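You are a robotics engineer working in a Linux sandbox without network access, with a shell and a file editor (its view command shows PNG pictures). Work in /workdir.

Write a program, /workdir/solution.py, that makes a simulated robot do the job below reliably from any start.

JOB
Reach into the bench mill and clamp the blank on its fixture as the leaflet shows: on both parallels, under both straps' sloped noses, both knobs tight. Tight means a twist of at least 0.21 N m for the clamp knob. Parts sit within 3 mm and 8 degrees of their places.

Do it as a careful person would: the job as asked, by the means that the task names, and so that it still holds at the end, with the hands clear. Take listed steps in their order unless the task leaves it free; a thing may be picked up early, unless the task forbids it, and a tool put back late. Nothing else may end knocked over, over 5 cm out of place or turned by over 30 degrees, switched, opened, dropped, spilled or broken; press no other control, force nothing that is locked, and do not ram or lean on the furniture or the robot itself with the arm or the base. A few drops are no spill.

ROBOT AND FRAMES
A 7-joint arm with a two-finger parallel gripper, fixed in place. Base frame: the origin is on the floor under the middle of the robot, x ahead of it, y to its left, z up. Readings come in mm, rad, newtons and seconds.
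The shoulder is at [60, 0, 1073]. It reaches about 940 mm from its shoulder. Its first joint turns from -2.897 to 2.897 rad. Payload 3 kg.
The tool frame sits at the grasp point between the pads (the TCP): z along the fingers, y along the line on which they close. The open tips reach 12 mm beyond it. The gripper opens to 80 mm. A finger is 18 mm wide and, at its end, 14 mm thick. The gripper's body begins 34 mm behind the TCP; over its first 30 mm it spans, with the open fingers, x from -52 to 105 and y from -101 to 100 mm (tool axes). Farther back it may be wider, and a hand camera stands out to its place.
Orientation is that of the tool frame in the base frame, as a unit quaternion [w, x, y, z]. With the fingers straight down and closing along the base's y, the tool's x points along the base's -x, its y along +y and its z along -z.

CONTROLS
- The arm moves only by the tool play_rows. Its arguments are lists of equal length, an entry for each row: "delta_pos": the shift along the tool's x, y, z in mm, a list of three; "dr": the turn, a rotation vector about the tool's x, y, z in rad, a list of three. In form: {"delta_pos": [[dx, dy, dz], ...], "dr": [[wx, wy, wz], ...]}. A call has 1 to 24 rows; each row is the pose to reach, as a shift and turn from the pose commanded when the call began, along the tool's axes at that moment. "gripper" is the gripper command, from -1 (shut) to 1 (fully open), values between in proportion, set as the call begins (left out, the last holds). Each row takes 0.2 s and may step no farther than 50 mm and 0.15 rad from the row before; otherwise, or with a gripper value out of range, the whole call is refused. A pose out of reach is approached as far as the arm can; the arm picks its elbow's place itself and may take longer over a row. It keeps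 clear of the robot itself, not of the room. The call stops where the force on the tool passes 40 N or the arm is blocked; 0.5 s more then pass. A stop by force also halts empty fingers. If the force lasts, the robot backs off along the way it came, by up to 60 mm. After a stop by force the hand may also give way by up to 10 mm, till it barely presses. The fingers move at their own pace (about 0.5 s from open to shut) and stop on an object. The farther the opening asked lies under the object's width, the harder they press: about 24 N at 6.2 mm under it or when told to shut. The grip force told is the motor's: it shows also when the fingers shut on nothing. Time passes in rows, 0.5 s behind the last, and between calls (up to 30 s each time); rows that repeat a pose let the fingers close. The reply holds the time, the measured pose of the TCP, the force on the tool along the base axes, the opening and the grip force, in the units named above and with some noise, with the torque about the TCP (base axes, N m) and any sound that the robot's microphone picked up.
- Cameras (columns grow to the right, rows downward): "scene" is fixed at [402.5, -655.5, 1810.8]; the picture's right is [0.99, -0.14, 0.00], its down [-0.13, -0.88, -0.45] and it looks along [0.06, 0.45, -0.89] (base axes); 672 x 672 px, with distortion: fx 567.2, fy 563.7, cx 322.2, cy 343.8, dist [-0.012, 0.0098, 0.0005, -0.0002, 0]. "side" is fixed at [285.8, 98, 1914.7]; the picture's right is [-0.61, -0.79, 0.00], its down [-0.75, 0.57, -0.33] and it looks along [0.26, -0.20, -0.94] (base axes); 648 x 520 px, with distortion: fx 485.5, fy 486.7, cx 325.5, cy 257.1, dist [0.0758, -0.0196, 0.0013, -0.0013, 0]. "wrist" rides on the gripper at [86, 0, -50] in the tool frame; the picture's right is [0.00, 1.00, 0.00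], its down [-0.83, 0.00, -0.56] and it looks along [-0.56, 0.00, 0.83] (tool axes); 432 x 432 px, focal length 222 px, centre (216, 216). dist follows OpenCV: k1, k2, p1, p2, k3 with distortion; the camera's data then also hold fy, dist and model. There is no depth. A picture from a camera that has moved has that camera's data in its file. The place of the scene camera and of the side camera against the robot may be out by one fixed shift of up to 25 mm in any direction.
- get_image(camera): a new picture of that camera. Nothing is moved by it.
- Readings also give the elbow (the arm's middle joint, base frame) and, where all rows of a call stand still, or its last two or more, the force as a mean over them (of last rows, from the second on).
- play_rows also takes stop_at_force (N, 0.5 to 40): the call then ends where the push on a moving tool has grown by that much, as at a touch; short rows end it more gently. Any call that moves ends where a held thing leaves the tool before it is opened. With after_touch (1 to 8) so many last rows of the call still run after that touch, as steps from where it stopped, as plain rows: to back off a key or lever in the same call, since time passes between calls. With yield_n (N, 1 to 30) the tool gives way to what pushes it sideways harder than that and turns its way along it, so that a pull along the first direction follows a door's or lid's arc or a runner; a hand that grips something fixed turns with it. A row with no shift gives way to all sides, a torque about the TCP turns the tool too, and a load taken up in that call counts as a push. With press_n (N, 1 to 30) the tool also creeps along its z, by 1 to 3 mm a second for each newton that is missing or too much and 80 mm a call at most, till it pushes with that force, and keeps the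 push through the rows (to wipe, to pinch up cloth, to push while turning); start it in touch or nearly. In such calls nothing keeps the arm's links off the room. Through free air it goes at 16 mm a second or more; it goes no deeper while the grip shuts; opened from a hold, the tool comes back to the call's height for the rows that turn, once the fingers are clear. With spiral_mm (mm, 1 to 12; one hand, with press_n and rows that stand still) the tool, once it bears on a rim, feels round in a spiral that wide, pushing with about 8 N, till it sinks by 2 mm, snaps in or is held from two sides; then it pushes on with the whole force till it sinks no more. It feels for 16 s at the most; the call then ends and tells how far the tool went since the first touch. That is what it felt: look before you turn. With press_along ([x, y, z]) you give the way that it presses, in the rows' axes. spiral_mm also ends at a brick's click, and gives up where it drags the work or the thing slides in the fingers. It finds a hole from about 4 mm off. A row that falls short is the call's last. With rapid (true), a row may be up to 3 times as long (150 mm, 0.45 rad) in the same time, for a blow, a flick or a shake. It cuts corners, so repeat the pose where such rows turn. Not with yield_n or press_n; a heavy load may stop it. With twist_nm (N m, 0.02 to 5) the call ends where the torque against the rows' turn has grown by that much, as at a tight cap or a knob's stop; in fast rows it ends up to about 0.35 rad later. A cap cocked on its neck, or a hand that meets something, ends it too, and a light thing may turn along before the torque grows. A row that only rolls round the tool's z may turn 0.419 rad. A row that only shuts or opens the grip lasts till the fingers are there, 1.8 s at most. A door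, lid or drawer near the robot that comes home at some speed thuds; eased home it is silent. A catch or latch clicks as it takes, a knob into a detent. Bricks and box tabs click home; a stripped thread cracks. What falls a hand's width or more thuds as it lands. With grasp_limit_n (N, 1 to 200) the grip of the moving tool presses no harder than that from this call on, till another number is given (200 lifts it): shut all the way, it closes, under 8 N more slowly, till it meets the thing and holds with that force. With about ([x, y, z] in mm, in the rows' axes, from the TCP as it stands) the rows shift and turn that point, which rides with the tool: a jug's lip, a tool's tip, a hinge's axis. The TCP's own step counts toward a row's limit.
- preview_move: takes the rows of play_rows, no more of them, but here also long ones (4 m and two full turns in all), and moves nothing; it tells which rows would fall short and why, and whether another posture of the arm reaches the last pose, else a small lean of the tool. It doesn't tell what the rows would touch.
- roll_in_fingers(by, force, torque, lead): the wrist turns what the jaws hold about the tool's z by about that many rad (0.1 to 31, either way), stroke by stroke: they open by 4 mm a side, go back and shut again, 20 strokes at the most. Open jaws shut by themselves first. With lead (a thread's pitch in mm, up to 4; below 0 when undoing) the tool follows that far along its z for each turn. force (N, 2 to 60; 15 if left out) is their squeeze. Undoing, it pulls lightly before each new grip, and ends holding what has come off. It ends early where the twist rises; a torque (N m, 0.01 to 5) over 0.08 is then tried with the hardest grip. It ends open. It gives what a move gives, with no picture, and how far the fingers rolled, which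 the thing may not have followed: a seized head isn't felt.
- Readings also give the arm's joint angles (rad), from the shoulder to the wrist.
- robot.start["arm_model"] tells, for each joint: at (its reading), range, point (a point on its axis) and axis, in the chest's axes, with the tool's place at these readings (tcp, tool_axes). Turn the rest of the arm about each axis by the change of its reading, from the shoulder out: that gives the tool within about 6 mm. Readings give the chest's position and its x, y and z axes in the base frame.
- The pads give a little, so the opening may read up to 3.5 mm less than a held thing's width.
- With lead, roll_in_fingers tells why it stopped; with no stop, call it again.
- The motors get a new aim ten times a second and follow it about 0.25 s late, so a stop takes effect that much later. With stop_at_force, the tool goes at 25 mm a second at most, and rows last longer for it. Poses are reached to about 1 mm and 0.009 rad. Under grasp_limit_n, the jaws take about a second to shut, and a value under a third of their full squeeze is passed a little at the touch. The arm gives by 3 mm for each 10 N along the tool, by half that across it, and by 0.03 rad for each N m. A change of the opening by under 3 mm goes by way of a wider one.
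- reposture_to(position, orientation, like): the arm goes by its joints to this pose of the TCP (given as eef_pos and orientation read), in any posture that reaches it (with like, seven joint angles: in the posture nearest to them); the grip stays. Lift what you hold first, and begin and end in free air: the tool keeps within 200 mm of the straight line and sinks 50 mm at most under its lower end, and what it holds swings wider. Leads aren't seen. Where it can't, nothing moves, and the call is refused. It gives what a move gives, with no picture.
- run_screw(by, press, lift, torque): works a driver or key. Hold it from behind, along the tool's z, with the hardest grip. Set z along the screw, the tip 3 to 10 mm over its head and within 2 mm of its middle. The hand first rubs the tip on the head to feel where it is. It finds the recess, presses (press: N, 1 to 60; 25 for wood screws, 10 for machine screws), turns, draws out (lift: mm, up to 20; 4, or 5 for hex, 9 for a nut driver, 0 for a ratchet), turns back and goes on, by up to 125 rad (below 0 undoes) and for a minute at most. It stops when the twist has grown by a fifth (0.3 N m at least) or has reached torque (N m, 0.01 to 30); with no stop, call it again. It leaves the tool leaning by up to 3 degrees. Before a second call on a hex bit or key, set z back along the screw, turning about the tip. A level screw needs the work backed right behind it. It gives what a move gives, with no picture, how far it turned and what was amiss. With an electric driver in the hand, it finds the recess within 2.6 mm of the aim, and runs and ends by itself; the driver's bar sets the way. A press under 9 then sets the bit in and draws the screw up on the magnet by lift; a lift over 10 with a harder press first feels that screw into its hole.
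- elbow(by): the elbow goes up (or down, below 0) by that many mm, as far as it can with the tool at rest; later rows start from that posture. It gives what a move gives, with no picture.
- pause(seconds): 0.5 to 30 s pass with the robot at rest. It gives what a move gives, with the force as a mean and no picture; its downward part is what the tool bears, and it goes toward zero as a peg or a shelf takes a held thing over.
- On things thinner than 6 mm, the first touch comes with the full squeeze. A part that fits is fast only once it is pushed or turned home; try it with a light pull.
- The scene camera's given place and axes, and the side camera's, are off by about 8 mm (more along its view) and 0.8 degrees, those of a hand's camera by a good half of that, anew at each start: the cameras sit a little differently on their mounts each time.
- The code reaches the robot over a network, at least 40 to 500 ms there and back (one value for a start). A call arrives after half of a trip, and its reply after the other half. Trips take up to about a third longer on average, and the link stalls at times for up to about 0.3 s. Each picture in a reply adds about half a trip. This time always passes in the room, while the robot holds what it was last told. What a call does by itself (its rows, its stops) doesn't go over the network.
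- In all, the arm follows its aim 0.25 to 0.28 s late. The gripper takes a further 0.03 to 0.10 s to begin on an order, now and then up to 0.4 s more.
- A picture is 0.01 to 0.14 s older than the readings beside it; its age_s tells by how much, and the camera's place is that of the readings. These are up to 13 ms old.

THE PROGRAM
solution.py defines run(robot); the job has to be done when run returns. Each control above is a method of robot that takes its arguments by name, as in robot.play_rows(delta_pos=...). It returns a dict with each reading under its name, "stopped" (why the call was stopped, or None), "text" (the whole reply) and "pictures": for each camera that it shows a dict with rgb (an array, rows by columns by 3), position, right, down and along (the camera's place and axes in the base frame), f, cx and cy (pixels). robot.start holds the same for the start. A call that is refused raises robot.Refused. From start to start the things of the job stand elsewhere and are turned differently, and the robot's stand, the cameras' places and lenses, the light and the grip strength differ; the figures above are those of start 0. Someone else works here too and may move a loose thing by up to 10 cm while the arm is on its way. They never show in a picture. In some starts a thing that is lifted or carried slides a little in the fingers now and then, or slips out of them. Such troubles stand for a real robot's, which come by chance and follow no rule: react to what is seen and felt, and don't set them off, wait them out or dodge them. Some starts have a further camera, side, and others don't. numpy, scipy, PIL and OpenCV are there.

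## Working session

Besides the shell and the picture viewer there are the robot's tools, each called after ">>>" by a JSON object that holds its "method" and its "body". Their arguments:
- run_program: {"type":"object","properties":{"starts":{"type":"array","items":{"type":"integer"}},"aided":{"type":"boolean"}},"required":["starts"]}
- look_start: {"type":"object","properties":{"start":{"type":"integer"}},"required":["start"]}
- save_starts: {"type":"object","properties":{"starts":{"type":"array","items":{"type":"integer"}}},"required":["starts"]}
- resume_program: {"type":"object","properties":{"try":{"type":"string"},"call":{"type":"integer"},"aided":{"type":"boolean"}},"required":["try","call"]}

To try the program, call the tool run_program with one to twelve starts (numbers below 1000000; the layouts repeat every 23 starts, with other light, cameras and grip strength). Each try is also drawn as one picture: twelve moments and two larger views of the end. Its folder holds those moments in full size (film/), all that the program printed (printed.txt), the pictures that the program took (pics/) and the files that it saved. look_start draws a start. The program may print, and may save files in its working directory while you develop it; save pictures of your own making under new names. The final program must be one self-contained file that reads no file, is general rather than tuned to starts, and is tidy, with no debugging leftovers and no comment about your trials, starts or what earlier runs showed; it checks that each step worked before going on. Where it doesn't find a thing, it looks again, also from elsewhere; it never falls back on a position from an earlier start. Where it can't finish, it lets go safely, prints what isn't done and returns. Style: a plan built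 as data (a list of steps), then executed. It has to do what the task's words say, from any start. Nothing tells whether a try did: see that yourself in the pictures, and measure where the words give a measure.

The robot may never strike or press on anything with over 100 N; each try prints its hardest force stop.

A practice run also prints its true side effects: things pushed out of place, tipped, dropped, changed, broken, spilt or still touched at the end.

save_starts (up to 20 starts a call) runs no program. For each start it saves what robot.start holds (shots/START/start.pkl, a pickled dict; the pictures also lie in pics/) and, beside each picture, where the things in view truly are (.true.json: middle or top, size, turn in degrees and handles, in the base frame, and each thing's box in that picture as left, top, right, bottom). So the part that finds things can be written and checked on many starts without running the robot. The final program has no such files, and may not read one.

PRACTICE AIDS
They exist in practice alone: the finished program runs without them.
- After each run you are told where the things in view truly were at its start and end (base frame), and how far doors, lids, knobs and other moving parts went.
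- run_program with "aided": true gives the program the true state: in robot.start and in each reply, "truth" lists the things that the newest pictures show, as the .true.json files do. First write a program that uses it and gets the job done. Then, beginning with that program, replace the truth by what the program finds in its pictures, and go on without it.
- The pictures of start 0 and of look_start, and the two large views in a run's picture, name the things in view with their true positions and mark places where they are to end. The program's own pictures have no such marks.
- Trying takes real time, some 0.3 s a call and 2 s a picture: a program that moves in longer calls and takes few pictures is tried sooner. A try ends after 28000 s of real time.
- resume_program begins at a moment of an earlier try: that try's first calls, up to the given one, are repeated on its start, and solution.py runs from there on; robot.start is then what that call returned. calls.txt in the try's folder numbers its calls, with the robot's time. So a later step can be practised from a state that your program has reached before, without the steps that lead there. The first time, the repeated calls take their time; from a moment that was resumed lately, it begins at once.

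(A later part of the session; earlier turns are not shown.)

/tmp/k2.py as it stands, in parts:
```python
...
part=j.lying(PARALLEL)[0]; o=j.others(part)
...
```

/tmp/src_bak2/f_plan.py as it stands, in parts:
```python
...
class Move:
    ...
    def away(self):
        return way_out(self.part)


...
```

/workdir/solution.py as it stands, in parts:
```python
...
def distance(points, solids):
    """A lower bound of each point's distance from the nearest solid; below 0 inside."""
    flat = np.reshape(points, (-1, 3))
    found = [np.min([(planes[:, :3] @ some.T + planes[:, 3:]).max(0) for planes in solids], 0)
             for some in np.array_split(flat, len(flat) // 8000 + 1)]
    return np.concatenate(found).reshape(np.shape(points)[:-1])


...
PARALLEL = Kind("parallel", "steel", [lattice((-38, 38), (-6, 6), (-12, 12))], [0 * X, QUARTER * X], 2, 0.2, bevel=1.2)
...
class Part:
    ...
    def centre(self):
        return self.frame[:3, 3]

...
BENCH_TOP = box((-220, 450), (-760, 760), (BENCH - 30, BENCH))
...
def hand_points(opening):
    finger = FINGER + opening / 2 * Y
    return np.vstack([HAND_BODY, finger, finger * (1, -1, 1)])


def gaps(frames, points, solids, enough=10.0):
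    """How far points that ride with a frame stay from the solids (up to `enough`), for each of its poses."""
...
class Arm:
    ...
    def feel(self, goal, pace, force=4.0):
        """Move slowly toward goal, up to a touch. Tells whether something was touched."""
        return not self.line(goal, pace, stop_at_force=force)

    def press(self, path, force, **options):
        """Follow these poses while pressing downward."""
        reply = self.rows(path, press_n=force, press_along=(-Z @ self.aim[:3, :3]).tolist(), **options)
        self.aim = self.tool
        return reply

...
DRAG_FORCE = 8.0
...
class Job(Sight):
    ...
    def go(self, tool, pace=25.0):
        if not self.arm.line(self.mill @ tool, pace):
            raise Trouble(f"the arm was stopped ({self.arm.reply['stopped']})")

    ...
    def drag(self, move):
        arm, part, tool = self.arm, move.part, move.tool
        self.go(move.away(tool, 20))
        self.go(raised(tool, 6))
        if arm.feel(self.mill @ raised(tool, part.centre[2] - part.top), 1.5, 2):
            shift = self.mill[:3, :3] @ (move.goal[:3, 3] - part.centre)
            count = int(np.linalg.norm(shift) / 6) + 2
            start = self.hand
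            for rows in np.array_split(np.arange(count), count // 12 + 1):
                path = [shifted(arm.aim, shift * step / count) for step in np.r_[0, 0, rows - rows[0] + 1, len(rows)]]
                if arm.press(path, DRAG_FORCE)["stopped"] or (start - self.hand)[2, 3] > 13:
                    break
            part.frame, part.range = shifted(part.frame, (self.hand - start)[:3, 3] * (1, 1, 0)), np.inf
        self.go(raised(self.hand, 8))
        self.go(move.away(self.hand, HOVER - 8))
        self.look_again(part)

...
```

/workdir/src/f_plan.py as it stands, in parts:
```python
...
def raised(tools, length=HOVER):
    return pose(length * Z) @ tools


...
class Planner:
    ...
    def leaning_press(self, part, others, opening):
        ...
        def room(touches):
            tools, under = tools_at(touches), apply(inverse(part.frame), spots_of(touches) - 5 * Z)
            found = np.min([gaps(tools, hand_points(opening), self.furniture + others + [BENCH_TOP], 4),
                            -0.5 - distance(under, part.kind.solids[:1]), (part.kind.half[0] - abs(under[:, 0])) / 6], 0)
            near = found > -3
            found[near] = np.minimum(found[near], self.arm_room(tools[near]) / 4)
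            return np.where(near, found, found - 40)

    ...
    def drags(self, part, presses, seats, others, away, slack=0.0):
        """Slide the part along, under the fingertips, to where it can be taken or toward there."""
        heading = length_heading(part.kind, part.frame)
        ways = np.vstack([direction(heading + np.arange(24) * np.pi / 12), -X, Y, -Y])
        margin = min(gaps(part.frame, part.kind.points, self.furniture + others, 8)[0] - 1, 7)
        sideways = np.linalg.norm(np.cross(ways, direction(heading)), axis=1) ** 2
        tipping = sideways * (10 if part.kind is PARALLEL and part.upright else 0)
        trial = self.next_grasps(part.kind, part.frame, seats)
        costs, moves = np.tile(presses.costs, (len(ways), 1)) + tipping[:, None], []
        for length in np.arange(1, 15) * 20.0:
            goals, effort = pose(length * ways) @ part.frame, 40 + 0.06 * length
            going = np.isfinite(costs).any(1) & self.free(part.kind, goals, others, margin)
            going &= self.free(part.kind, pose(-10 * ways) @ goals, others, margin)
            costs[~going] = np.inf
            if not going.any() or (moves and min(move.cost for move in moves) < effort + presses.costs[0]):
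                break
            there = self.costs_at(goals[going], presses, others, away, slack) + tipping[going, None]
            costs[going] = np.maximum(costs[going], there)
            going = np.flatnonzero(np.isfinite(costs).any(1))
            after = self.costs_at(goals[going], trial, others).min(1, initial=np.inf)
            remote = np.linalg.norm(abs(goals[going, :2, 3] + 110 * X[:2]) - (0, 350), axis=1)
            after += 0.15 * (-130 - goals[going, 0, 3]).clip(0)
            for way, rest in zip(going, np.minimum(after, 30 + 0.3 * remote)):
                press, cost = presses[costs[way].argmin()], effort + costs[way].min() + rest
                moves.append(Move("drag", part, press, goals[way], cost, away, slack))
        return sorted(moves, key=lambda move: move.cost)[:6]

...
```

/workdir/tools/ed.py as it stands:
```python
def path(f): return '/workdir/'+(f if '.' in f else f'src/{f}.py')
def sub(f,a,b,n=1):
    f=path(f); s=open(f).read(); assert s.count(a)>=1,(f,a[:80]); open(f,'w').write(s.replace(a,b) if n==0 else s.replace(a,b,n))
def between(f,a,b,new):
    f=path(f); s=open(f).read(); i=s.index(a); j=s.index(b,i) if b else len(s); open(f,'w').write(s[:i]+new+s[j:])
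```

```bash
cd /workdir && cat src/e_arm.py src/g_cell.py
```

```text
# -------------------------------------------------------------------------------------------- the arm

STRETCHED_ELBOW = 0.5
JOINT_ROOM = 0.06
TURN_PACE, ROLL_PACE = 0.125, 0.25


class Chain:
    """The arm's kinematics, for many postures at once."""

    def __init__(self, start):
        model, chest = start["arm_model"], np.array(start["chest position"], float)
        self.at, self.limits = np.array(model["at"]), np.array(model["range"])
        self.limits[3, 0] = STRETCHED_ELBOW
        self.points, self.axes = np.array(model["point"]) + chest, unit(np.array(model["axis"]))
        self.tool = pose(model["tcp"] + chest, Rotation.from_matrix(np.transpose(model["tool_axes"])).as_rotvec())

    def forward(self, postures):
        """The tool's poses, and a point on and the direction of each joint's axis."""
        frame, points, axes = np.tile(np.eye(4), (len(postures), 1, 1)), [], []
        for point, axis, angle in zip(self.points, self.axes, (postures - self.at).T):
            points.append(frame[:, :3, :3] @ point + frame[:, :3, 3])
            axes.append(frame[:, :3, :3] @ axis)
            frame[:, :3, :3] = frame[:, :3, :3] @ Rotation.from_rotvec(angle[:, None] * axis).as_matrix()
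            frame[:, :3, 3] = points[-1] - frame[:, :3, :3] @ point
        return frame @ self.tool, np.stack(points, 1), np.stack(axes, 1)

    def misses(self, postures, goals):
        """How far the tool is from each goal, and how fast each joint changes that."""
        tool, points, axes = self.forward(postures)
        turn = Rotation.from_matrix(goals[:, :3, :3] @ tool[:, :3, :3].transpose(0, 2, 1)).as_rotvec()
        rates = np.concatenate([np.cross(axes, tool[:, None, :3, 3] - points) / 300, axes], 2)
        return np.hstack([(goals - tool)[:, :3, 3] / 300, turn]), rates

    def bearing(self, positions):
        return np.arctan2(*(positions[..., :2] - self.points[0, :2]).T[::-1])

    def solve(self, goals):
        """Postures with the elbow up for these poses, and the room (rad) to the nearest joint limit.

        For a pose out of reach the room is well below 0.
        """
        goals = np.array(goals).reshape(-1, 4, 4)
        heading = np.arctan2(-goals[:, 0, 1], goals[:, 1, 1])
        middle, free = self.limits[6].mean(), [0, 1, 3, 4, 5, 6]
        postures = np.tile([0, 0.4, 0, 1.7, 0, 1.0, 0], (len(goals), 1))
        postures[:, 0] = self.bearing(goals[:, :3, 3])
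        postures[:, 6] = (postures[:, 0] - heading - middle + np.pi) % (2 * np.pi) - np.pi + middle
        for _ in range(18):
            error, rates = self.misses(postures, goals)
            if abs(error).max() < 1e-4:
                break
            rates = rates[:, free]
            step = np.linalg.solve(rates @ rates.transpose(0, 2, 1) + 1e-3 * np.eye(6), rates @ error[..., None])
            postures[:, free] += np.clip(step[..., 0], -0.3, 0.3)
            postures[:, 3] = np.maximum(postures[:, 3], STRETCHED_ELBOW)
        room = np.minimum(postures - self.limits[:, 0], self.limits[:, 1] - postures).min(1)
        error = abs(error).max(1)
        return postures, np.where(error < 1e-3, room, -0.07 - error)

    def track(self, posture, path):
        """The postures of an arm that follows a path of the tool with the least motion of its joints."""
        found = []
        for goal in path:
            (error,), (rates,) = self.misses(posture[None], goal[None])
            step = np.linalg.pinv(rates.T) @ error
            free = (posture + step > self.limits[:, 0]) & (posture + step < self.limits[:, 1])
            posture = posture + np.linalg.pinv(rates.T * free, 0.01) @ error
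            found.append(posture)
        return np.array(found)


HAND_BODY = np.vstack([box_points((-21, 21), (-101, 101), (-36, -36), 7),
                       box_points((-23, 23), (-102, 102), (-46, -58), 16),
                       box_points((-31, 31), (-103, 103), (-70, -105), 25),
                       box_points((-30, 30), (-100, 100), (-125, -165), 40),
                       box_points((-52, -32), (-26, 26), (-46, -104), 13),
                       apply(CAMERA_IN_TOOL, box_points((-14, 14), (-12, 12), (-24, -6), 7)),
                       np.linspace((35, 0, -85), (78, 0, -58), 6)])
FINGER = np.vstack([box_points((-9, 9), (0, 14), (-8, 12), 5), box_points((-10, 10), (7, 26), (-36, -20), 8)])
BENCH_TOP = box((-220, 450), (-760, 760), (BENCH - 30, BENCH))
MILL_BODY = [box((-150, 400), (-210, 210), (BENCH, -50)),
             box((-150, -134), (-210, 210), (BENCH, -20)),
             box((180, 400), (-200, 200), (-60, 372)),
             solid(extruded([(185, 372), (240, 810), (400, 810), (400, 372)], (-213, 213))),
             *both_sides(extruded([(-135, -60), (-135, -20), (190, 372), (400, 372), (400, -60)], (194, 210)),
                         bevels=lattice([-0.544], (-0.707, 0.707), [0.451])),
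             *both_sides(extruded([(103, 240), (123, 240), (195, 565), (220, 565)], (175, 195)))]
FIXTURE_BODY = [box((-80, 80), (-150, 150), (-60, -16)),
                box((-55, 55), (-115, 115), (-20, 0)),
                *both_sides(lattice((-4, 4), (STUD_Y - 4, STUD_Y + 4), (0, STUD_TOP))),
                *both_sides(lattice((-17, 17), (78, 95), (0, 47))),
                *both_sides(lattice((-4, 4), (41, 49), (0, 28))),
                *both_sides(lattice((25, 33), (24, 32), (0, 28))),
                *both_sides(lattice((-33, -25), (24, 32), (0, 28)))]
BACK_OF_BENCH = solid(np.vstack([lattice((330, 600), [-210], (BENCH, 100)), lattice((240, 600), [-760], (BENCH, 100))]))
ROOM_FOR_LEAFLET = solid(apply(mill_pose([185, 230, BENCH, 0.45]), LEAFLET_BODY * (1, 1.3, 1)))


def hand_points(opening):
    finger = FINGER + opening / 2 * Y
    return np.vstack([HAND_BODY, finger, finger * (1, -1, 1)])


def gaps(frames, points, solids, enough=10.0):
    """How far points that ride with a frame stay from the solids (up to `enough`), for each of its poses."""
    frames = np.reshape(frames, (-1, 4, 4))
    found = np.full(len(frames), float(enough))
    bounds = apply_each(frames, lattice(*zip(points.min(0), points.max(0))))
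    for planes in solids:
        near = np.flatnonzero((bounds @ planes[:, :3].T + planes[:, 3]).min(1).max(1) < found)
        for some in np.array_split(near, len(near) // 8 + 1) if len(near) else ():
            local = planes @ frames[some]
            found[some] = np.minimum(found[some], (local[..., :3] @ points.T + local[..., 3:]).max(1).min(1))
    return found


def arm_gaps(chain, mill, postures, solids):
    """How far the wrist and forearm stay from the solids (mill's frame), for each posture."""
    tool, points, axes = chain.forward(postures)
    elbow, wrist, side = points[:, 3], points[:, 5], axes[:, 5]
    balls = [(tool[:, :3, 3] - back * tool[:, :3, 2], 48) for back in (135, 170, 205, 245)]
    balls += [(wrist + share * (elbow - wrist), 58) for share in (0, 0.5, 0.7, 0.9)]
    balls += [(wrist + share * (elbow - wrist) + out * side, radius)
              for share, out, radius in ((0, 80, 52), (0.15, 86, 42), (0.33, 55, 52))]
    return np.min([distance(apply(inverse(mill), centre), solids) - radius for centre, radius in balls], 0)


class Arm:
    """Moves the robot to poses in the base frame and keeps its latest readings."""

    def __init__(self, robot):
        self.robot, self.chain = robot, Chain(robot.start)
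        self.mount, self.aim, self.held_width = np.zeros(6), np.eye(4), 0.0
        self.gains = white_balance(robot.start["pictures"]["wrist"])
        self.note(robot.start)
        self.aim = self.tool

    def note(self, reply):
        w, *vector = reply["orientation"]
        self.tool = pose(reply["eef_pos"], Rotation.from_quat([*vector, w]).as_rotvec())
        self.reply, self.opening, self.joints = reply, reply["width"], np.array(reply["joint angles"])
        gap, angle = apart(self.aim, self.tool)
        if "lies on the row's line" in (reply["stopped"] or "") and angle < 0.02:
            self.aim = shifted(self.aim, self.tool[:3, 3] - self.aim[:3, 3])
        elif reply["stopped"] or gap > 4 or angle > 0.025:
            self.aim = self.tool
        if self.held_width and (self.opening < self.held_width - 5 or "left the tool" in (reply["stopped"] or "")):
            raise Lost
        return reply

    def as_picture(self, camera, data):
        if camera != "wrist":
            return Picture(data)
        return Picture(data, self.tool[:3, 3], self.mount, self.opening, self.gains)

    def look(self, camera="wrist"):
        return self.as_picture(camera, self.robot.get_image(camera=camera)["pictures"][camera])

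    def rows(self, poses, **options):
        steps = [inverse(self.aim) @ goal for goal in poses]
        self.aim = poses[-1]
        return self.note(self.robot.play_rows(delta_pos=[step[:3, 3].tolist() for step in steps],
                                              dr=[turn_of(step).tolist() for step in steps], **options))

    def follow(self, path, **options):
        """Pass through these poses, one a row, and come to rest. Tells whether nothing stopped the move."""
        path = np.array([*path, path[-1]])
        return not any(self.rows(rows, **options)["stopped"] for rows in np.array_split(path, (len(path) + 23) // 24))

    def line(self, goal, pace=25.0, **options):
        """Move straight to goal by `pace` mm a row."""
        step = inverse(self.aim) @ goal
        count = int(np.max(np.divide(apart(self.aim, goal), (pace, TURN_PACE)))) + 1
        return self.follow(self.aim @ shares_of(step, np.arange(1, count + 1) / count), **options)

    def roll(self, angle):
        """Turn about the tool's own axis."""
        return self.follow(self.aim @ about(Z, np.linspace(0, angle, int(abs(angle) / ROLL_PACE) + 2)[1:]))

    def swing(self, first, second, pace=40.0):
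        """Take the way that the tool takes as the joints go evenly from one posture to another."""
        rough = self.chain.forward(np.linspace(first, second, 21))[0]
        count = int(20 * np.max(np.divide([apart(*pair) for pair in zip(rough, rough[1:])], (pace, TURN_PACE)))) + 1
        path = self.chain.forward(np.linspace(first, second, count + 1))[0]
        return self.follow((path @ shares_of(inverse(path[0]) @ self.aim, np.linspace(1, 0, count + 1)))[1:])

    def settle(self, posture):
        """Bring the elbow back to where a posture has it; the tool ends where it is."""
        *vector, w = Rotation.from_matrix(self.aim[:3, :3]).as_quat().tolist()
        with contextlib.suppress(self.robot.Refused):
            self.note(self.robot.reposture_to(position=self.aim[:3, 3].tolist(), orientation=[w, *vector],
                                              like=posture.tolist()))

    def feel(self, goal, pace, force=4.0):
        """Move slowly toward goal, up to a touch. Tells whether something was touched."""
        return not self.line(goal, pace, stop_at_force=force)

    def press(self, path, force, **options):
        """Follow these poses while pressing downward."""
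        reply = self.rows(path, press_n=force, press_along=(-Z @ self.aim[:3, :3]).tolist(), **options)
        self.aim = self.tool
        return reply

    def grip(self, opening, **options):
        self.held_width = 0.0
        self.rows([self.aim] * 3, gripper=float(np.clip(opening / 40 - 1, -1, 1)), **options)


# ------------------------------------------------------------------------------ getting about the mill

TRAVEL_MARGIN = 15.0
LOOSE_PARTS = box((-260, 600), (-1000, 1000), (BENCH - 30, BENCH + 12))
SURVEY_OF_FIXTURE = [((-110, 0, 270), 0, 0, 0), ((-10, 0, 150), 0, 0, 0), ((25, 0, 105), 0, -0.33, 0),
                     ((-20, -70, 135), 0.5, -0.15, 0), ((-20, 70, 135), -0.5, -0.15, 0),
                     ((-40, 50, 120), QUARTER, -0.1, 0), ((0, 10, 90), QUARTER, -0.2, 0)]


class Cell(Planner):
    """The arm at the mill: knows where the mill is and finds ways around it."""

    def __init__(self, robot):
        self.arm = Arm(robot)
        super().__init__(self.arm.chain, np.eye(4))
        self.loose, self.seated, self.first_views = [], [], []
        self.load = np.empty((0, 3))

    def others(self, part=None):
        return [other.solid() for other in self.loose + self.seated if other is not part]

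    def hand_at(self, position, heading, pitch=0.0, roll=0.0):
        return self.mill @ hand_pose(position, heading, pitch, roll)

    @property
    def hand(self):
        """The tool's pose in the mill's frame."""
        return inverse(self.mill) @ self.arm.tool

    def clearance(self, postures, solids, opening=None):
        """The least gap between the solids and the arm with its load, for each posture."""
        chain = self.arm.chain
        points = np.vstack([hand_points(self.arm.opening if opening is None else opening), self.load])
        return np.minimum(arm_gaps(chain, self.mill, postures, solids),
                          gaps(inverse(self.mill) @ chain.forward(postures)[0], points, solids, 60))

    def waypoints(self, ends, postures):
        """Poses above both ends of a trip, and in front of the mill beside and between them."""
        rolls = np.clip(postures[:, 6], *(self.chain.limits[6] + (0.3, -0.3)))
        found, spots = [], set()
        for end, height in itertools.product(inverse(self.mill) @ ends, (60, 90, 120, 160, 210)):
            x, y, z = end[:3, 3].round()
            found += [self.mill @ raised(end, height - z)] if height > z + 5 else []
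            spots |= {(x, y, height), *itertools.product((-105, -150), (y, np.clip(y, -130, 130)), [height])}
        spots = apply(self.mill, sorted(spots))
        for roll in rolls[:1 + (np.ptp(rolls) > 0.2)]:
            found.extend(hand_pose(spots, self.chain.bearing(spots) - roll))
        return found

    def passable(self, first, second, margins, solids, opening):
        """Whether the arm keeps the margins (at the start, on the way, at the end) between two postures."""
        postures = np.linspace(first, second, int(abs(first - second).max() / 0.06) + 8)
        needed = np.interp(np.linspace(0, 1, len(postures)), (0, 0.3, 0.7, 1), np.repeat(margins, (1, 2, 1))) - 3
        if (self.clearance(postures, solids, opening) < needed).any():
            return False
        postures = self.chain.track(first, self.chain.forward(postures)[0])
        return (arm_gaps(self.chain, self.mill, postures, solids) > needed - 3).all()

    def route(self, goal, margin=TRAVEL_MARGIN, opening=None, least=7.0):
        """The postures on the shortest chain of joint moves to goal that keeps the margin, or at least `least`."""
        ends = np.array([self.arm.tool, goal])
        postures, room = self.chain.solve(ends)
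        if room[1] < -JOINT_ROOM:
            return None
        postures[0] = self.arm.joints
        solids = self.furniture + self.others() + [LOOSE_PARTS]
        between, room = self.chain.solve(self.waypoints(ends, postures))
        between = between[(room > JOINT_ROOM) & (self.clearance(between, solids, opening) >= margin)]
        postures = np.vstack([postures, between])
        margins = np.minimum(self.clearance(postures[:2], solids, opening), margin).tolist() + [margin] * len(between)
        places = (inverse(self.mill) @ self.chain.forward(postures)[0])[:, :3, 3]
        lengths = np.linalg.norm(places[:, None] - places, axis=2) + 20 * abs(postures[:, None, 6] - postures[:, 6])
        outward, upward = (-105 - places[2:, 0]).clip(0), (places[2:, 2] - 90).clip(0)
        tolls = np.r_[0, 0, 25 + 2 * outward + 0.8 * upward * bool(len(self.load))]
        queue, done = [(0.0, 0.0, [0])], set()
        while queue:
            _, cost, path = heapq.heappop(queue)
            before, last = ([0] + path)[-2:]
            needed = margins[before], margin, margins[last]
            if last in done or (last and not self.passable(postures[before], postures[last], needed, solids, opening)):
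                continue
            if last == 1:
                return list(postures[path])
            done.add(last)
            for index in set(range(len(postures))) - done:
                total = cost + tolls[index] + lengths[last, index]
                heapq.heappush(queue, (total + lengths[index, 1], total, path + [index]))
        return self.route(goal, margin / 2, opening, least) if margin / 2 > least else None

    def mind_elbow(self, posture):
        """Take the planned posture where the arm has strayed from it and has the room to change."""
        room = self.clearance(np.linspace(self.arm.joints, posture, 12), self.furniture + self.others() + [LOOSE_PARTS])
        if abs(self.arm.joints - posture).max() > 0.12 and room.min() > min(room[0], room[-1], 12) - 2:
            self.arm.settle(posture)

    def travel(self, goal, margin=TRAVEL_MARGIN):
        postures = self.route(goal, margin, least=1.5)
        if postures is None:
            raise Trouble("no free way for the arm")
        for first, second in zip(postures, postures[1:]):
            if not self.arm.swing(first, second, 30 if len(self.load) else 40):
                raise Trouble(f"the arm was stopped on its way ({self.arm.reply['stopped']})")
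            self.mind_elbow(second)

    def reachable(self, goals, margin=TRAVEL_MARGIN):
        """Those of the poses that the arm can take with the margin all round."""
        postures, room = self.arm.chain.solve(goals)
        fine = (room > JOINT_ROOM) & (self.clearance(postures, self.furniture + self.others()) >= margin)
        return [goal for goal, good in zip(goals, fine) if good]

    def spot_mill(self, pictures):
        """The mill's rough place from these pictures, else from new ones with the arm swung aside."""
        arm, first = self.arm, self.arm.joints
        for swing in (None, 0.6, -0.6, 0):
            if swing is not None:
                posture = np.array([first[0] + first[2] + swing, -0.6, 0, 2.3, 0, 1.4, 0])
                arm.swing(arm.joints, posture)
                pictures = {camera: arm.look(camera) for camera in pictures}
            for some in (list(pictures.values()), *([one] for one in pictures.values())):
                place = rough_mill_place(some)
                if place is not None:
                    yield place

    def measure_fixture(self, place):
        """Look at the fixture from several sides; fit its place and the hand camera's mount to that."""
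        self.mill, self.arm.mount[:] = mill_pose(place), 0
        pictures, shares = [], []
        for view in SURVEY_OF_FIXTURE:
            for goal in self.reachable([self.hand_at(*view)], 15):
                self.travel(goal, TRAVEL_MARGIN if pictures else 60)
                picture = self.arm.look()
                guess = search_fixture(picture, place, *((14, 0.015) if pictures else (60, 0.09)))
                mount = self.arm.mount.copy()
                better, shares = fit_fixture(pictures + [picture], [place] * len(pictures) + [guess], self.arm.mount)
                if min(shares) > 0.55:
                    pictures, place, self.mill = pictures + [picture], better, mill_pose(better)
                else:
                    self.arm.mount[:] = mount
            if not pictures:
                return False
        self.first_views = pictures
        print(f"fixture at {place[:3].round(1)}, turned {np.degrees(place[3]):.1f} degrees, from {len(pictures)} views")
        return len(pictures) >= 4

    def find_fixture(self):
        start = self.arm.robot.start["pictures"]
        pictures = {camera: self.arm.as_picture(camera, data) for camera, data in start.items()}
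        if not any(self.measure_fixture(place) for place in self.spot_mill(pictures)):
            raise Trouble("the fixture was not found")
```

```bash
cd /workdir && cat src/a_head.py src/h_sight.py
```

```text
"""Clamp a blank on the fixture of a bench mill: two parallels, the blank, two straps, two knobs.

Lengths are in mm, angles in rad, poses are 4 x 4 matrices. The mill's frame has its origin in the
middle of the fixture plate's top, x into the mill, y to the left and z up.
"""
import contextlib
import heapq
import itertools
from dataclasses import dataclass, replace
from typing import Callable

import cv2
import numpy as np
from scipy.ndimage import gaussian_filter, map_coordinates
from scipy.spatial import ConvexHull
from scipy.spatial.transform import Rotation

X, Y, Z = np.eye(3)
QUARTER = np.pi / 2

BENCH_HEIGHT = 740.0
BENCH = -100.0
STUD_Y, STUD_TOP = 62.0, 60.0
POCKET_X = 17.0


class Trouble(Exception):
    """A step did not work out."""


class Lost(Exception):
    """The held part has left the fingers."""


# ---------------------------------------------------------------------------------------------- poses

def pose(position=(0, 0, 0), turn=(0, 0, 0)):
    """The pose at a position, turned by a rotation vector; also for many at once."""
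    position, turn = np.broadcast_arrays(np.asarray(position, float), np.asarray(turn, float))
    result = np.tile(np.eye(4), position.shape[:-1] + (1, 1))
    result[..., :3, :3] = Rotation.from_rotvec(turn.copy()).as_matrix()
    result[..., :3, 3] = position
    return result


def about(axis, angle):
    return pose(turn=np.multiply.outer(angle, axis))


def inverse(frame):
    return np.linalg.inv(frame)


def apply(frame, points):
    return np.asarray(points) @ frame[:3, :3].T + frame[:3, 3]


def apply_each(frames, points):
    return points @ frames[:, :3, :3].transpose(0, 2, 1) + frames[:, None, :3, 3]


def lowest(frames, points):
    """The height of the lowest of the points that ride with a frame, for each of its poses."""
    return (frames[..., 2, :3] @ points.T).min(-1) + frames[..., 2, 3]


def turn_of(frame):
    return Rotation.from_matrix(frame[:3, :3]).as_rotvec()


def shifted(frame, shift):
    return pose(shift) @ frame


def apart(first, second):
    """The distance and the angle between two poses."""
    step = inverse(first) @ second
    return np.linalg.norm(step[:3, 3]), np.linalg.norm(turn_of(step))


def shares_of(step, shares):
    """Poses that lie these shares of the way along a step."""
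    return pose(np.outer(shares, step[:3, 3]), np.outer(shares, turn_of(step)))


def hand_pose(position, heading, pitch=0.0, roll=0.0):
    """Fingers down with the camera facing along heading; a pitch above 0 swings the tips that way."""
    return pose(position) @ about(Z, heading) @ about(Y, np.pi - pitch) @ about(X, roll)


def lattice(*axes):
    return np.stack(np.meshgrid(*axes, indexing="ij"), -1).reshape(-1, len(axes)).astype(float)


def unit(vectors):
    return vectors / np.maximum(np.linalg.norm(vectors, axis=-1, keepdims=True), 1e-9)


def direction(angle):
    return np.stack([np.cos(angle), np.sin(angle), np.zeros_like(angle)], -1)


def box_points(xs, ys, zs, spacing):
    """Points on the surface of a box."""
    points = lattice(*(np.linspace(*span, int(np.ceil(abs(span[1] - span[0]) / spacing)) + 1) for span in (xs, ys, zs)))
    return points[((points == points.min(0)) | (points == points.max(0))).any(1)]


def extruded(outline, ys):
    return np.array([(x, y, z) for x, z in outline for y in ys], float)


def turned(outline, count=24):
    """The corners of a round body with this outline of radii and heights."""
    angles = np.arange(count) * 2 * np.pi / count
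    return np.array([radius * direction(angle) + height * Z for radius, height in outline for angle in angles])


def solid(points, bevels=()):
    """A convex solid as its planes. Planes with the normals in `bevels` make distances from its edges truer."""
    planes = np.unique(ConvexHull(points).equations.round(6), axis=0)
    return np.vstack([planes, *([*normal, -(points @ normal).max()] for normal in bevels)])


def box(xs, ys, zs):
    return solid(lattice(xs, ys, zs))


def both_sides(points, bevels=()):
    return [solid(points, bevels) * (1, side, 1, 1) for side in (1, -1)]


def distance(points, solids):
    """A lower bound of each point's distance from the nearest solid; below 0 inside."""
    flat = np.reshape(points, (-1, 3))
    found = [np.min([(planes[:, :3] @ some.T + planes[:, 3:]).max(0) for planes in solids], 0)
             for some in np.array_split(flat, len(flat) // 8000 + 1)]
    return np.concatenate(found).reshape(np.shape(points)[:-1])


def behind(eyes, points, planes):
    """For each eye and point, whether the solid is in the way."""
    near = planes[:, :3] @ points.T + planes[:, 3:]
    far = (eyes @ planes[:, :3].T + planes[:, 3])[:, :, None]
    crossing = near / (near - far + 1e-9)
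    enters = np.where(near > 0, np.where(far > 0, 2, crossing), 0).max(1)
    return enters < np.where((near <= 0) & (far > 0), crossing, 1).min(1)


def hidden(eye, points, solids):
    return np.any([behind(eye[None], points, planes)[0] for planes in solids], 0)


# ----------------------------------------------------------------------------- keeping track of parts

ON_BENCH = box((-230, 320), (-700, 700), (BENCH - 10, 0))
SURVEY_OF_BENCH = [[hand_pose((x, side * y, z), side * heading, pitch) for x, y, z, heading, pitch in views]
                   for views in ([(-100, 260, 200, 0, 0), (-130, 250, 160, 0.3, 0.1), (-170, 250, 130, 0.4, 0.2)],
                                 [(-100, 400, 110, 0, 0), (-100, 340, 110, 0.4, 0.1), (-130, 290, 110, 0.7, 0.2)],
                                 [(-170, 130, 110, QUARTER, -0.2), (-170, 60, 110, 0.8, -0.2)],
                                 [(20, 340, 60, 0, 0.2), (-40, 330, 60, 0.2, 0.3), (-120, 300, 60, 0.3, 0.4)])
                   for side in (1, -1)]
SURVEY_OF_TRAY = [[hand_pose((x, side * y, z), side * heading, pitch) for x, y, z, heading, pitch in views]
                  for views in ([(-120, 110, 150, 0.3, 0), (-120, 70, 150, 0.3, 0), (-130, 50, 180, 0, 0)],
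                                [(40, 60, 130, 0.5, 0.3), (20, 40, 150, 0.4, 0.3), (0, 20, 170, 0.2, 0.3)])
                  for side in (1, -1)]
INSIDE_MILL = (-140, -194, -48), (220, 195, 90)
ABOVE_BENCH = (-220, -600, BENCH + 3), (260, 600, BENCH + 55)
CLEARLY_SEEN, SOMETHING_THERE = 0.52, 0.3
EDGE_STAGES = [(5, False), (3, False), *FINE_STAGES]


def lies_in(part, seat):
    """Whether the ends of a part's axes are where the seat has them."""
    ends = np.diag(part.kind.half)[[2] if part.kind is KNOB else [0, 2]]
    ends = np.vstack([ends, -ends])
    return np.linalg.norm(apply(part.twin_nearest(seat), ends) - apply(seat, ends), axis=1).max() < 3.4


class Sight(Cell):
    """Knows where the parts are."""

    def taken(self, kind, place):
        return any(part.kind is kind and apart(part.frame, place)[0] < 8 for part in self.seated)

    def free_seats(self, kind):
        return [seat for seat in SEATS[kind] if not self.taken(kind, seat)]

    def lying(self, kind):
        return [part for part in self.loose if part.kind is kind]

    def missing(self, kind):
        return len(self.free_seats(kind)) > len(self.lying(kind))

    def in_view(self, picture, part):
        """The share of a part that the picture would show."""
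        points = apply(part.frame, part.kind.points)
        seen = picture.holds(picture.project(apply(self.mill, points)))
        seen &= ~picture.behind_fingers(apply(self.mill, points))
        return np.mean(seen & ~hidden(apply(inverse(self.mill), picture.eye()), points, MILL_BODY + [self.leaflet]))

    def observe(self, picture):
        """Bring the list of parts on the bench up to date with a picture."""
        found = find_parts(picture, self.mill, MILL_BODY + [BACK_OF_BENCH, self.leaflet], ON_BENCH)
        found = [part for part in found if self.in_view(picture, part) > 0.6
                 and not any(old.pinned and part.near(old) for old in self.loose)]
        for old in self.loose:
            if not old.pinned and self.in_view(picture, old) > 0.6:
                start = self.mill @ old.frame
                frame, share = fit_part([picture], old.kind, start, pose(start[:3, 3]), ON_A_LEVEL, EDGE_STAGES)
                if share > max([0.5] + [part.share + 0.15 for part in found if part.near(old)]):
                    found = [part for part in found if not part.near(old)]
                    found.append(Part(old.kind, inverse(self.mill) @ frame, share))
        kept = [old for old in self.loose if old.pinned or self.in_view(picture, old) < 0.95]
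        for part in sorted(found, key=lambda part: part.share):
            part.range = np.linalg.norm(apply(self.mill, part.centre) - picture.eye())
            part.range /= self.in_view(picture, part) ** 2
            better = [old for old in self.loose if part.near(old) and old.range < 0.6 * part.range
                      and np.linalg.norm(old.centre - part.centre) < 5]
            kept = (better or [part])[:1] + [old for old in kept if not part.near(old)]
        kept.sort(key=lambda part: not part.pinned)
        self.loose = [part for kind in KINDS
                      for part in [part for part in kept if part.kind is kind][:len(self.free_seats(kind))]]

    def look_from(self, views):
        """A picture from the first of these views that the arm can get to."""
        for goal in self.reachable(self.mill @ views)[:6]:
            if self.route(goal):
                with contextlib.suppress(Trouble):
                    self.travel(goal)
                return self.arm.look()
        return None

    def close_look(self, part, taken):
        """A near picture of a part, from a side that the pictures taken show least."""
        heading, pitch, back, aside = lattice(np.arange(12) * np.pi / 6, (-0.6, -0.3, 0, 0.3), (70, 100, 140, 260),
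                                              (0, 50, -50)).T
        tools = hand_pose(part.centre, heading, pitch) @ pose(np.c_[0 * back, aside, -back])
        eyes = (tools @ CAMERA_IN_TOOL)[:, :3, 3]
        sights = unit(eyes - part.centre)
        costs = 0.003 * back + 0.001 * abs(aside) + 0.08 * abs(heading_of(tools) - heading_of(self.hand))
        earlier = [unit(apply(inverse(self.mill), picture.eye()) - part.centre) for picture in taken]
        costs += np.max([0 * back, *(sights @ sight for sight in earlier)], 0).clip(0.4)
        corners = part.centre + 0.7 * (apply(part.frame, part.kind.points[::8]) - part.centre)
        costs += 2 * np.any([behind(eyes, corners, planes) for planes in self.furniture + self.others(part)], 0).mean(1)
        return self.look_from(tools[np.argsort(costs)])

    def survey(self):
        """Picture the empty mill; find the leaflet's stand, and the parts in front of the mill and on both sides."""
        self.first_views += filter(None, map(self.look_from, SURVEY_OF_TRAY))
        self.observe(self.first_views[0])
        for views in SURVEY_OF_BENCH[1::-1]:
            picture = self.look_from(views)
            if picture is not None and views is SURVEY_OF_BENCH[0]:
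                self.leaflet = find_leaflet(picture, self.mill, self.leaflet)
            if picture is not None:
                self.observe(picture)

    def close_looks(self, part, pictures, count):
        """These near pictures of a part that is not in the lists, with more added up to the count."""
        self.loose.append(part)
        for _ in range(count - len(pictures)):
            pictures = pictures + list(filter(None, [self.close_look(part, pictures)]))
        self.loose.remove(part)
        return pictures

    def inspect(self, part, near, far=(), may_be_seated=True):
        """Look at a part from near, from two sides. Note it as seated, as lying where it is seen, or not at all."""
        near = self.close_looks(part, near, 2)
        if not near:
            return
        part = pin_down([*near, *far], self.mill, part)
        seats = [seat for seat in self.free_seats(part.kind) if may_be_seated and lies_in(part, seat)]
        if part.share > CLEARLY_SEEN and not self.taken(part.kind, part.frame):
            (self.seated if seats else self.loose).append(part)

    def locate(self, kind, clues, region, solids):
        """Find a part that lies any way at all from clues: pictures, each with its evidence of such a part."""
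        for picture, evidence in clues:
            for part in self.loose + self.seated:
                if part.kind.colour == kind.colour or kind.colour == "steel":
                    corners = apply(self.mill @ part.frame, 1.15 * part.kind.corners)
                    outline = filled(picture.project(corners), evidence.shape)
                    evidence[(cv2.dilate(outline, np.ones((9, 9))) > 0) & (evidence > 0)] = 0
        part, pictures = find_fallen(clues, self.mill, kind, region, solids)
        if part is not None:
            self.inspect(part, [], pictures[:2], kind is not KNOB)

    def search_mill(self, kind):
        """Take the first pictures of the mill again, and look for a part where they have changed."""
        clues = []
        for before in self.first_views:
            picture = self.look_from((inverse(self.mill) @ before.tool)[None])
            if picture is not None:
                evidence = picture.likeness[kind.colour]
                if kind.colour == "steel":
                    evidence = changes(picture, before, self.mill[2, 3] - 20)
                clues.append((picture, 2 * evidence - 1))
        self.locate(kind, clues, INSIDE_MILL, MILL_BODY[:2] + MILL_BODY[4:6] + FIXTURE_BODY[:2])

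    def locate_on_bench(self, kind, pictures, region):
        solids = MILL_BODY + [BACK_OF_BENCH, self.leaflet]
        clues = [(picture, colour_evidence(picture, self.mill, kind.colour, solids, ON_BENCH)) for picture in pictures]
        self.locate(kind, clues, region, solids + [BENCH_TOP])

    def search_bench(self, kind):
        """Look at the bench from one place after another, the nearest first."""
        pictures = []
        places = sorted(SURVEY_OF_BENCH, key=lambda views: apart(views[0], self.hand)[0])
        for picture in filter(None, map(self.look_from, places)):
            self.observe(picture)
            if not self.missing(kind):
                return
            pictures.append(picture)
        self.locate_on_bench(kind, pictures, ABOVE_BENCH)

    def search(self, kind):
        """Look for the missing parts of a kind, first where the hand is."""
        x, y, _ = self.hand[:3, 3]
        self.arm.grip(80)
        for place in (self.search_mill, self.search_bench)[::1 if x > -160 and abs(y) < 215 else -1]:
            if self.missing(kind):
                place(kind)

    def look_again(self, part):
        """See what has become of a part that may have moved."""
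        if part.pinned or part.in_mill:
            self.loose.remove(part)
        if not part.in_mill:
            self.observe(self.arm.look())

    def find_again(self, part):
        """The part as a new picture shows it, in the turn nearest to the known one; None if it lies otherwise."""
        if part.pinned:
            return part
        picture = self.arm.look()
        self.observe(picture)
        for again in self.lying(part.kind):
            frame = again.twin_nearest(part.frame)
            gap, angle = apart(frame, part.frame)
            if gap < 12 and angle < 0.25:
                again.frame = frame
                return again
        support = edge_support(picture, part.kind, (self.mill @ part.frame)[None], 4)[0]
        if self.missing(part.kind) and support > SOMETHING_THERE:
            self.locate_on_bench(part.kind, self.close_looks(part, [picture], 3), (part.centre - 40, part.centre + 40))
        return None
```

```bash
cd /workdir && cp -r src /tmp/src_bak7 && cat > /tmp/e.py <<'EOF'
from ed import *
sub('i_job','''        self.go(move.away(tool, 20))
        self.go(raised(tool, 6))
        if arm.feel(self.mill @ raised(tool, part.centre[2] - part.top), 1.5, 2):
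''','''        self.go(move.away(tool, 30))
        if arm.feel(self.mill @ raised(tool, 6), 3) or arm.feel(self.mill @ raised(tool, part.centre[2] - part.top), 1.5, 2):
            arm.press([arm.aim] * 4, DRAG_FORCE)
''')
sub('i_job','''        if arm.feel(self.mill @ raised(tool, 6), 3) or arm.feel(self.mill @ raised(tool, part.centre[2] - part.top), 1.5, 2):
''','''        above, within = (self.mill @ raised(tool, height) for height in (6, part.centre[2] - part.top))
        if arm.feel(above, 3) or arm.feel(within, 1.5, 2):
''')
sub('f_plan','''            found = np.min([gaps(tools, hand_points(opening), self.furniture + others + [BENCH_TOP], 4),
                            -0.5 - distance(under, part.kind.solids[:1]), (part.kind.half[0] - abs(under[:, 0])) / 6], 0)
''','''            backed = np.minimum(-0.5 - distance(under, part.kind.solids[:1]), (part.kind.half[0] - abs(under[:, 0])) / 6)
            found = np.minimum(backed, gaps(tools, hand_points(opening), self.furniture + others + [BENCH_TOP], 4))
''')
sub('f_plan','''            backed = np.minimum(-0.5 - distance(under, part.kind.solids[:1]), (part.kind.half[0] - abs(under[:, 0])) / 6)
            found = np.minimum(backed, gaps(''','''            inside, from_end = -distance(under, part.kind.solids[:1]), part.kind.half[0] - abs(under[:, 0])
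            found = np.minimum(np.minimum(inside - 0.5, from_end / 6),
                               gaps(''')
sub('f_plan','''(10 if part.kind is PARALLEL and part.upright else 0)''','''(10 if part.kind is PARALLEL and part.upright and not slack else 0)''')
EOF
PYTHONPATH=$PYTHONPATH:tools python3 /tmp/e.py && grep -n -E '.{121,}' src/*.py; sed -n 296,310p src/f_plan.py; python3 tools/build.py tools/logwrap.py && wc -l solution.py; cat tools/logwrap.py; cat tools/seq.sh tools/o.sh
```

```text
            bearing = corners[np.arange(len(corners)), corners[..., 2].argmin(1)]
            return pose(spots_of(touches) - touches[:, :3, 3] - bearing) @ touches

        def room(touches):
            tools, under = tools_at(touches), apply(inverse(part.frame), spots_of(touches) - 5 * Z)
            inside, from_end = -distance(under, part.kind.solids[:1]), part.kind.half[0] - abs(under[:, 0])
            found = np.minimum(np.minimum(inside - 0.5, from_end / 6),
                               gaps(tools, hand_points(opening), self.furniture + others + [BENCH_TOP], 4))
            near = found > -3
            found[near] = np.minimum(found[near], self.arm_room(tools[near]) / 4)
            return np.where(near, found, found - 40)

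        random = np.random.default_rng(0)
        spots = apply(part.frame, random.uniform(-0.9, 0.9, (30000, 3)) * part.kind.half)
        touches = pose(spots, Rotation.random(len(spots), random).as_rotvec())
2084 solution.py
import pickle as _pickle
_out = []
_print = print
def print(*a):
    _out.append(' '.join(str(x) for x in a))
np.set_printoptions(suppress=True, linewidth=200)
_jobs, _states = [], {}
_init = Job.__init__
def _new(self, robot):
    _init(self, robot); _jobs.append(self)
Job.__init__ = _new
def _snap(i):
    for j in _jobs[:1]:
        P = lambda ps: [(KINDS.index(p.kind), p.frame.copy(), p.share, p.range) for p in ps]
        _states[i] = dict(mill=j.mill, leaflet=j.leaflet, load=j.load, loose=P(j.loose), seated=P(j.seated), mount=j.arm.mount.copy(), line=len(_out))
class _Logged:
    def __init__(self, robot):
        self._r = robot; self.start = robot.start; self.Refused = robot.Refused; self.log = [('start', {}, robot.start)]
    def __getattr__(self, name):
        f = getattr(self._r, name)
        def call(**kw):
            _snap(len(self.log))
            try:
                r = f(**kw)
            except self.Refused as e:
                print('   REFUSED', name, e); self.log.append((name, kw, e.args)); raise
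            self.log.append((name, kw, r))
            extra = [l for l in r['text'].split('\n') if not l.startswith('stopped in row') and l.split(':')[0] not in ('stops so far','stopped',"joints allow a turn about the tool's z of",'truth','t','eef_pos','orientation','wrist_force','ft_torque','width','grasp_force','joint angles','elbow','chest position','chest axes','taken','mean force')]
            if extra or (r['stopped'] and 'as much as was asked' not in r['stopped']): print('   #%d' % (len(self.log) - 1), name, (r['stopped'] or '').replace('the force on the tool changed by as much as was asked','touch').split(';')[0], extra or '')
            return r
        return call
_run = run
def run(robot):
    robot = _Logged(robot)
    try:
        _run(robot)
    finally:
        open('out.txt', 'w').write('\n'.join(_out) + '\n'); _print(_out[-1][:150])
        _snap(len(robot.log)); _pickle.dump(_states, open('states.pkl', 'wb'))
        _pickle.dump(robot.log, open('log.pkl', 'wb'))
def describe(frame):
    return f"{frame[:3, 3].round(1)} {np.degrees(turn_of(frame)).round(1)}"
def _wrap(owner, name, after):
    f = getattr(owner, name)
    def g(*a, **k):
        r = f(*a, **k); after(r, *a, **k); return r
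    setattr(owner, name, g)
_attempt = Job.attempt
def _att(self, move):
    print(move.way, move.part.kind.name, move.part.centre.round(), move.goal[:3, 3].round(), round(move.cost), "w", move.grasp.widths, "t", self.arm.reply["t"])
    try: _attempt(self, move)
    except Lost:
        print("   LOST", move.part.kind.name, "at", self.hand[:3, 3].round()); raise
Job.attempt = _att
_wrap(Job, 'find_again', lambda r, s, p: print("   not there") if r is None else print("   refined", describe(inverse(p.frame) @ r.frame), round(r.share, 2)))
_wrap(Job, 'take', lambda r, s, m: print("   gripped", r, s.arm.opening, s.arm.reply["grasp_force"]))
_wrap(Job, 'lower', lambda r, s, goal, *a: print("   lowered", describe(inverse(goal) @ s.hand @ s.held), s.arm.reply["wrist_force"]))
_wrap(Job, 'start_thread', lambda r, s, seat: print("   started", s.hand[:3, 3].round(1)))
_pin = pin_down
def pin_down(pictures, mill, part):
    r = _pin(pictures, mill, part); print("   seen", describe(inverse(part.frame) @ r.frame), round(r.share, 2))
    if not any(lies_in(r, s) for s in SEATS[r.kind]): print("   NOT SEATED", describe(r.frame))
    return r
_ff = find_fallen
def find_fallen(*a):
    r = _ff(*a); print("   rough", None if r[0] is None else describe(r[0].frame)); return r
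#!/bin/bash
for f in /workdir/runs/$1*/out.txt; do echo -n "$(basename $(dirname $f) | cut -d_ -f2): "; awk '/^(seat|carry|drag) /{printf " %s%s", substr($1,1,1), toupper(substr($2,1,1))} /LOST/{printf "!L"} /NOT SEATED/{printf "!N"} /not there/{printf "?"} /spiral \[/{printf "~"} /given up/{printf "!G"} /^   rough/{printf "(r)"} /REFUSED/{printf "!R"} /thud|crack/{printf "!T"} /rose to the torque/{printf "+"} /^stopped/{printf " STOP"}' $f; echo; done
#!/bin/bash
# o.sh run [from] [to]
f=/workdir/runs/$1/out.txt
sed -E "s/'stops so far[^']*',? ?//" $f | grep -v -E '^done|(play_rows|reposture_to) +\[\]|touch \[\]' | sed -n "${2:-1},${3:-999}p" | cut -c1-${4:-150}
```

>>> {"method": "run_program", "body": {"starts": [146,169,192,215,238,261], "aided": true}}

```text
start 146: the program ran to its end; ended at 1052 s after 392 calls; force stops 0; side effects: none; picture: runs/034_start146/film.png
truly, at the start (base frame, mm): short blank middle [769.0, 176.0, 751.0], turned 41.0 degrees; short parallel middle [531.0, 98.0, 752.0], turned -146.0 degrees; clamp strap middle [373.0, -220.0, 747.0], turned -161.0 degrees; short parallel middle [840.0, -26.0, 752.0], turned 141.0 degrees; clamp strap middle [319.0, -429.0, 747.0], turned 40.0 degrees; clamp knob middle [316.0, -272.0, 752.0], turned -139.0 degrees; clamp knob middle [310.0, -90.0, 752.0], turned 17.0 degrees
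truly, at the end (base frame, mm): short blank middle [580.0, -85.0, 868.0], turned 45.0 degrees; short parallel middle [592.0, -98.0, 845.0], turned 45.0 degrees; clamp strap middle [537.0, -127.0, 886.0], turned -133.0 degrees; short parallel middle [568.0, -73.0, 845.0], turned 45.0 degrees; clamp strap middle [624.0, -42.0, 886.0], turned 45.0 degrees; clamp knob middle [624.0, -41.0, 905.0], turned 144.0 degrees; clamp knob middle [536.0, -129.0, 905.0], turned 10.0 degrees
done: the hand clear

start 169: the program ran to its end; ended at 1581 s after 609 calls; force stops 0; side effects: none; picture: runs/034_start169/film.png
truly, at the start (base frame, mm): short blank middle [769.0, 176.0, 751.0], turned 41.0 degrees; short parallel middle [531.0, 98.0, 752.0], turned -146.0 degrees; clamp strap middle [373.0, -220.0, 747.0], turned -161.0 degrees; short parallel middle [840.0, -26.0, 752.0], turned 141.0 degrees; clamp strap middle [319.0, -429.0, 747.0], turned 40.0 degrees; clamp knob middle [316.0, -272.0, 752.0], turned -139.0 degrees; clamp knob middle [310.0, -90.0, 752.0], turned 17.0 degrees
truly, at the end (base frame, mm): short blank middle [580.0, -85.0, 868.0], turned 45.0 degrees; short parallel middle [592.0, -97.0, 845.0], turned -135.0 degrees; clamp strap middle [536.0, -129.0, 886.0], turned -135.0 degrees; short parallel middle [567.0, -73.0, 845.0], turned -135.0 degrees; clamp strap middle [624.0, -41.0, 886.0], turned 45.0 degrees; clamp knob middle [624.0, -41.0, 905.0], turned 147.0 degrees; clamp knob middle [536.0, -129.0, 905.0], turned -63.0 degrees
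done: the hand clear

start 192: the program ran to its end; ended at 1079 s after 447 calls; force stops 0; side effects: none; picture: runs/034_start192/film.png
truly, at the start (base frame, mm): short blank middle [769.0, 176.0, 751.0], turned 41.0 degrees; short parallel middle [531.0, 98.0, 752.0], turned -146.0 degrees; clamp strap middle [373.0, -220.0, 747.0], turned -161.0 degrees; short parallel middle [840.0, -26.0, 752.0], turned 141.0 degrees; clamp strap middle [319.0, -429.0, 747.0], turned 40.0 degrees; clamp knob middle [316.0, -272.0, 752.0], turned -139.0 degrees; clamp knob middle [310.0, -90.0, 752.0], turned 17.0 degrees
truly, at the end (base frame, mm): short blank middle [580.0, -85.0, 868.0], turned 45.0 degrees; short parallel middle [592.0, -97.0, 845.0], turned 45.0 degrees; clamp strap middle [536.0, -128.0, 886.0], turned -135.0 degrees; short parallel middle [568.0, -72.0, 845.0], turned 44.0 degrees; clamp strap middle [624.0, -41.0, 886.0], turned 45.0 degrees; clamp knob middle [624.0, -41.0, 905.0], turned 126.0 degrees; clamp knob middle [536.0, -129.0, 905.0], turned -109.0 degrees
done: the hand clear

start 215: the program ran to its end; ended at 1185 s after 532 calls; force stops 0; side effects: none; picture: runs/034_start215/film.png
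truly, at the start (base frame, mm): short blank middle [769.0, 176.0, 751.0], turned 41.0 degrees; short parallel middle [531.0, 98.0, 752.0], turned -146.0 degrees; clamp strap middle [373.0, -220.0, 747.0], turned -161.0 degrees; short parallel middle [840.0, -26.0, 752.0], turned 141.0 degrees; clamp strap middle [319.0, -429.0, 747.0], turned 40.0 degrees; clamp knob middle [316.0, -272.0, 752.0], turned -139.0 degrees; clamp knob middle [310.0, -90.0, 752.0], turned 17.0 degrees
truly, at the end (base frame, mm): short blank middle [580.0, -85.0, 868.0], turned 45.0 degrees; short parallel middle [592.0, -97.0, 845.0], turned 45.0 degrees; clamp strap middle [537.0, -128.0, 886.0], turned -135.0 degrees; short parallel middle [568.0, -73.0, 845.0], turned -135.0 degrees; clamp strap middle [624.0, -41.0, 886.0], turned 45.0 degrees; clamp knob middle [624.0, -41.0, 905.0], turned 108.0 degrees; clamp knob middle [536.0, -129.0, 905.0], turned -74.0 degrees
done: the hand clear

start 238: the program ran to its end; ended at 1224 s after 490 calls; force stops 0; side effects: none; picture: runs/034_start238/film.png
truly, at the start (base frame, mm): short blank middle [769.0, 176.0, 751.0], turned 41.0 degrees; short parallel middle [531.0, 98.0, 752.0], turned -146.0 degrees; clamp strap middle [373.0, -220.0, 747.0], turned -161.0 degrees; short parallel middle [840.0, -26.0, 752.0], turned 141.0 degrees; clamp strap middle [319.0, -429.0, 747.0], turned 40.0 degrees; clamp knob middle [316.0, -272.0, 752.0], turned -139.0 degrees; clamp knob middle [310.0, -90.0, 752.0], turned 17.0 degrees
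truly, at the end (base frame, mm): short blank middle [579.0, -85.0, 868.0], turned 45.0 degrees; short parallel middle [592.0, -97.0, 845.0], turned 45.0 degrees; clamp strap middle [536.0, -129.0, 886.0], turned -135.0 degrees; short parallel middle [568.0, -73.0, 845.0], turned 45.0 degrees; clamp strap middle [624.0, -41.0, 886.0], turned 45.0 degrees; clamp knob middle [624.0, -41.0, 905.0], turned -164.0 degrees; clamp knob middle [536.0, -129.0, 905.0], turned -132.0 degrees
done: the hand clear

start 261: the program ran to its end; ended at 1018 s after 437 calls; force stops 0; side effects: none; picture: runs/034_start261/film.png
truly, at the start (base frame, mm): short blank middle [769.0, 176.0, 751.0], turned 41.0 degrees; short parallel middle [531.0, 98.0, 752.0], turned -146.0 degrees; clamp strap middle [373.0, -220.0, 747.0], turned -161.0 degrees; short parallel middle [840.0, -26.0, 752.0], turned 141.0 degrees; clamp strap middle [319.0, -429.0, 747.0], turned 40.0 degrees; clamp knob middle [316.0, -272.0, 752.0], turned -139.0 degrees; clamp knob middle [310.0, -90.0, 752.0], turned 17.0 degrees
truly, at the end (base frame, mm): short blank middle [580.0, -85.0, 868.0], turned 45.0 degrees; short parallel middle [592.0, -97.0, 845.0], turned 44.0 degrees; clamp strap middle [536.0, -127.0, 886.0], turned -135.0 degrees; short parallel middle [568.0, -73.0, 845.0], turned 45.0 degrees; clamp strap middle [624.0, -42.0, 886.0], turned 44.0 degrees; clamp knob middle [624.0, -41.0, 905.0], turned 47.0 degrees; clamp knob middle [536.0, -129.0, 905.0], turned -176.0 degrees
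done: the hand clear
```

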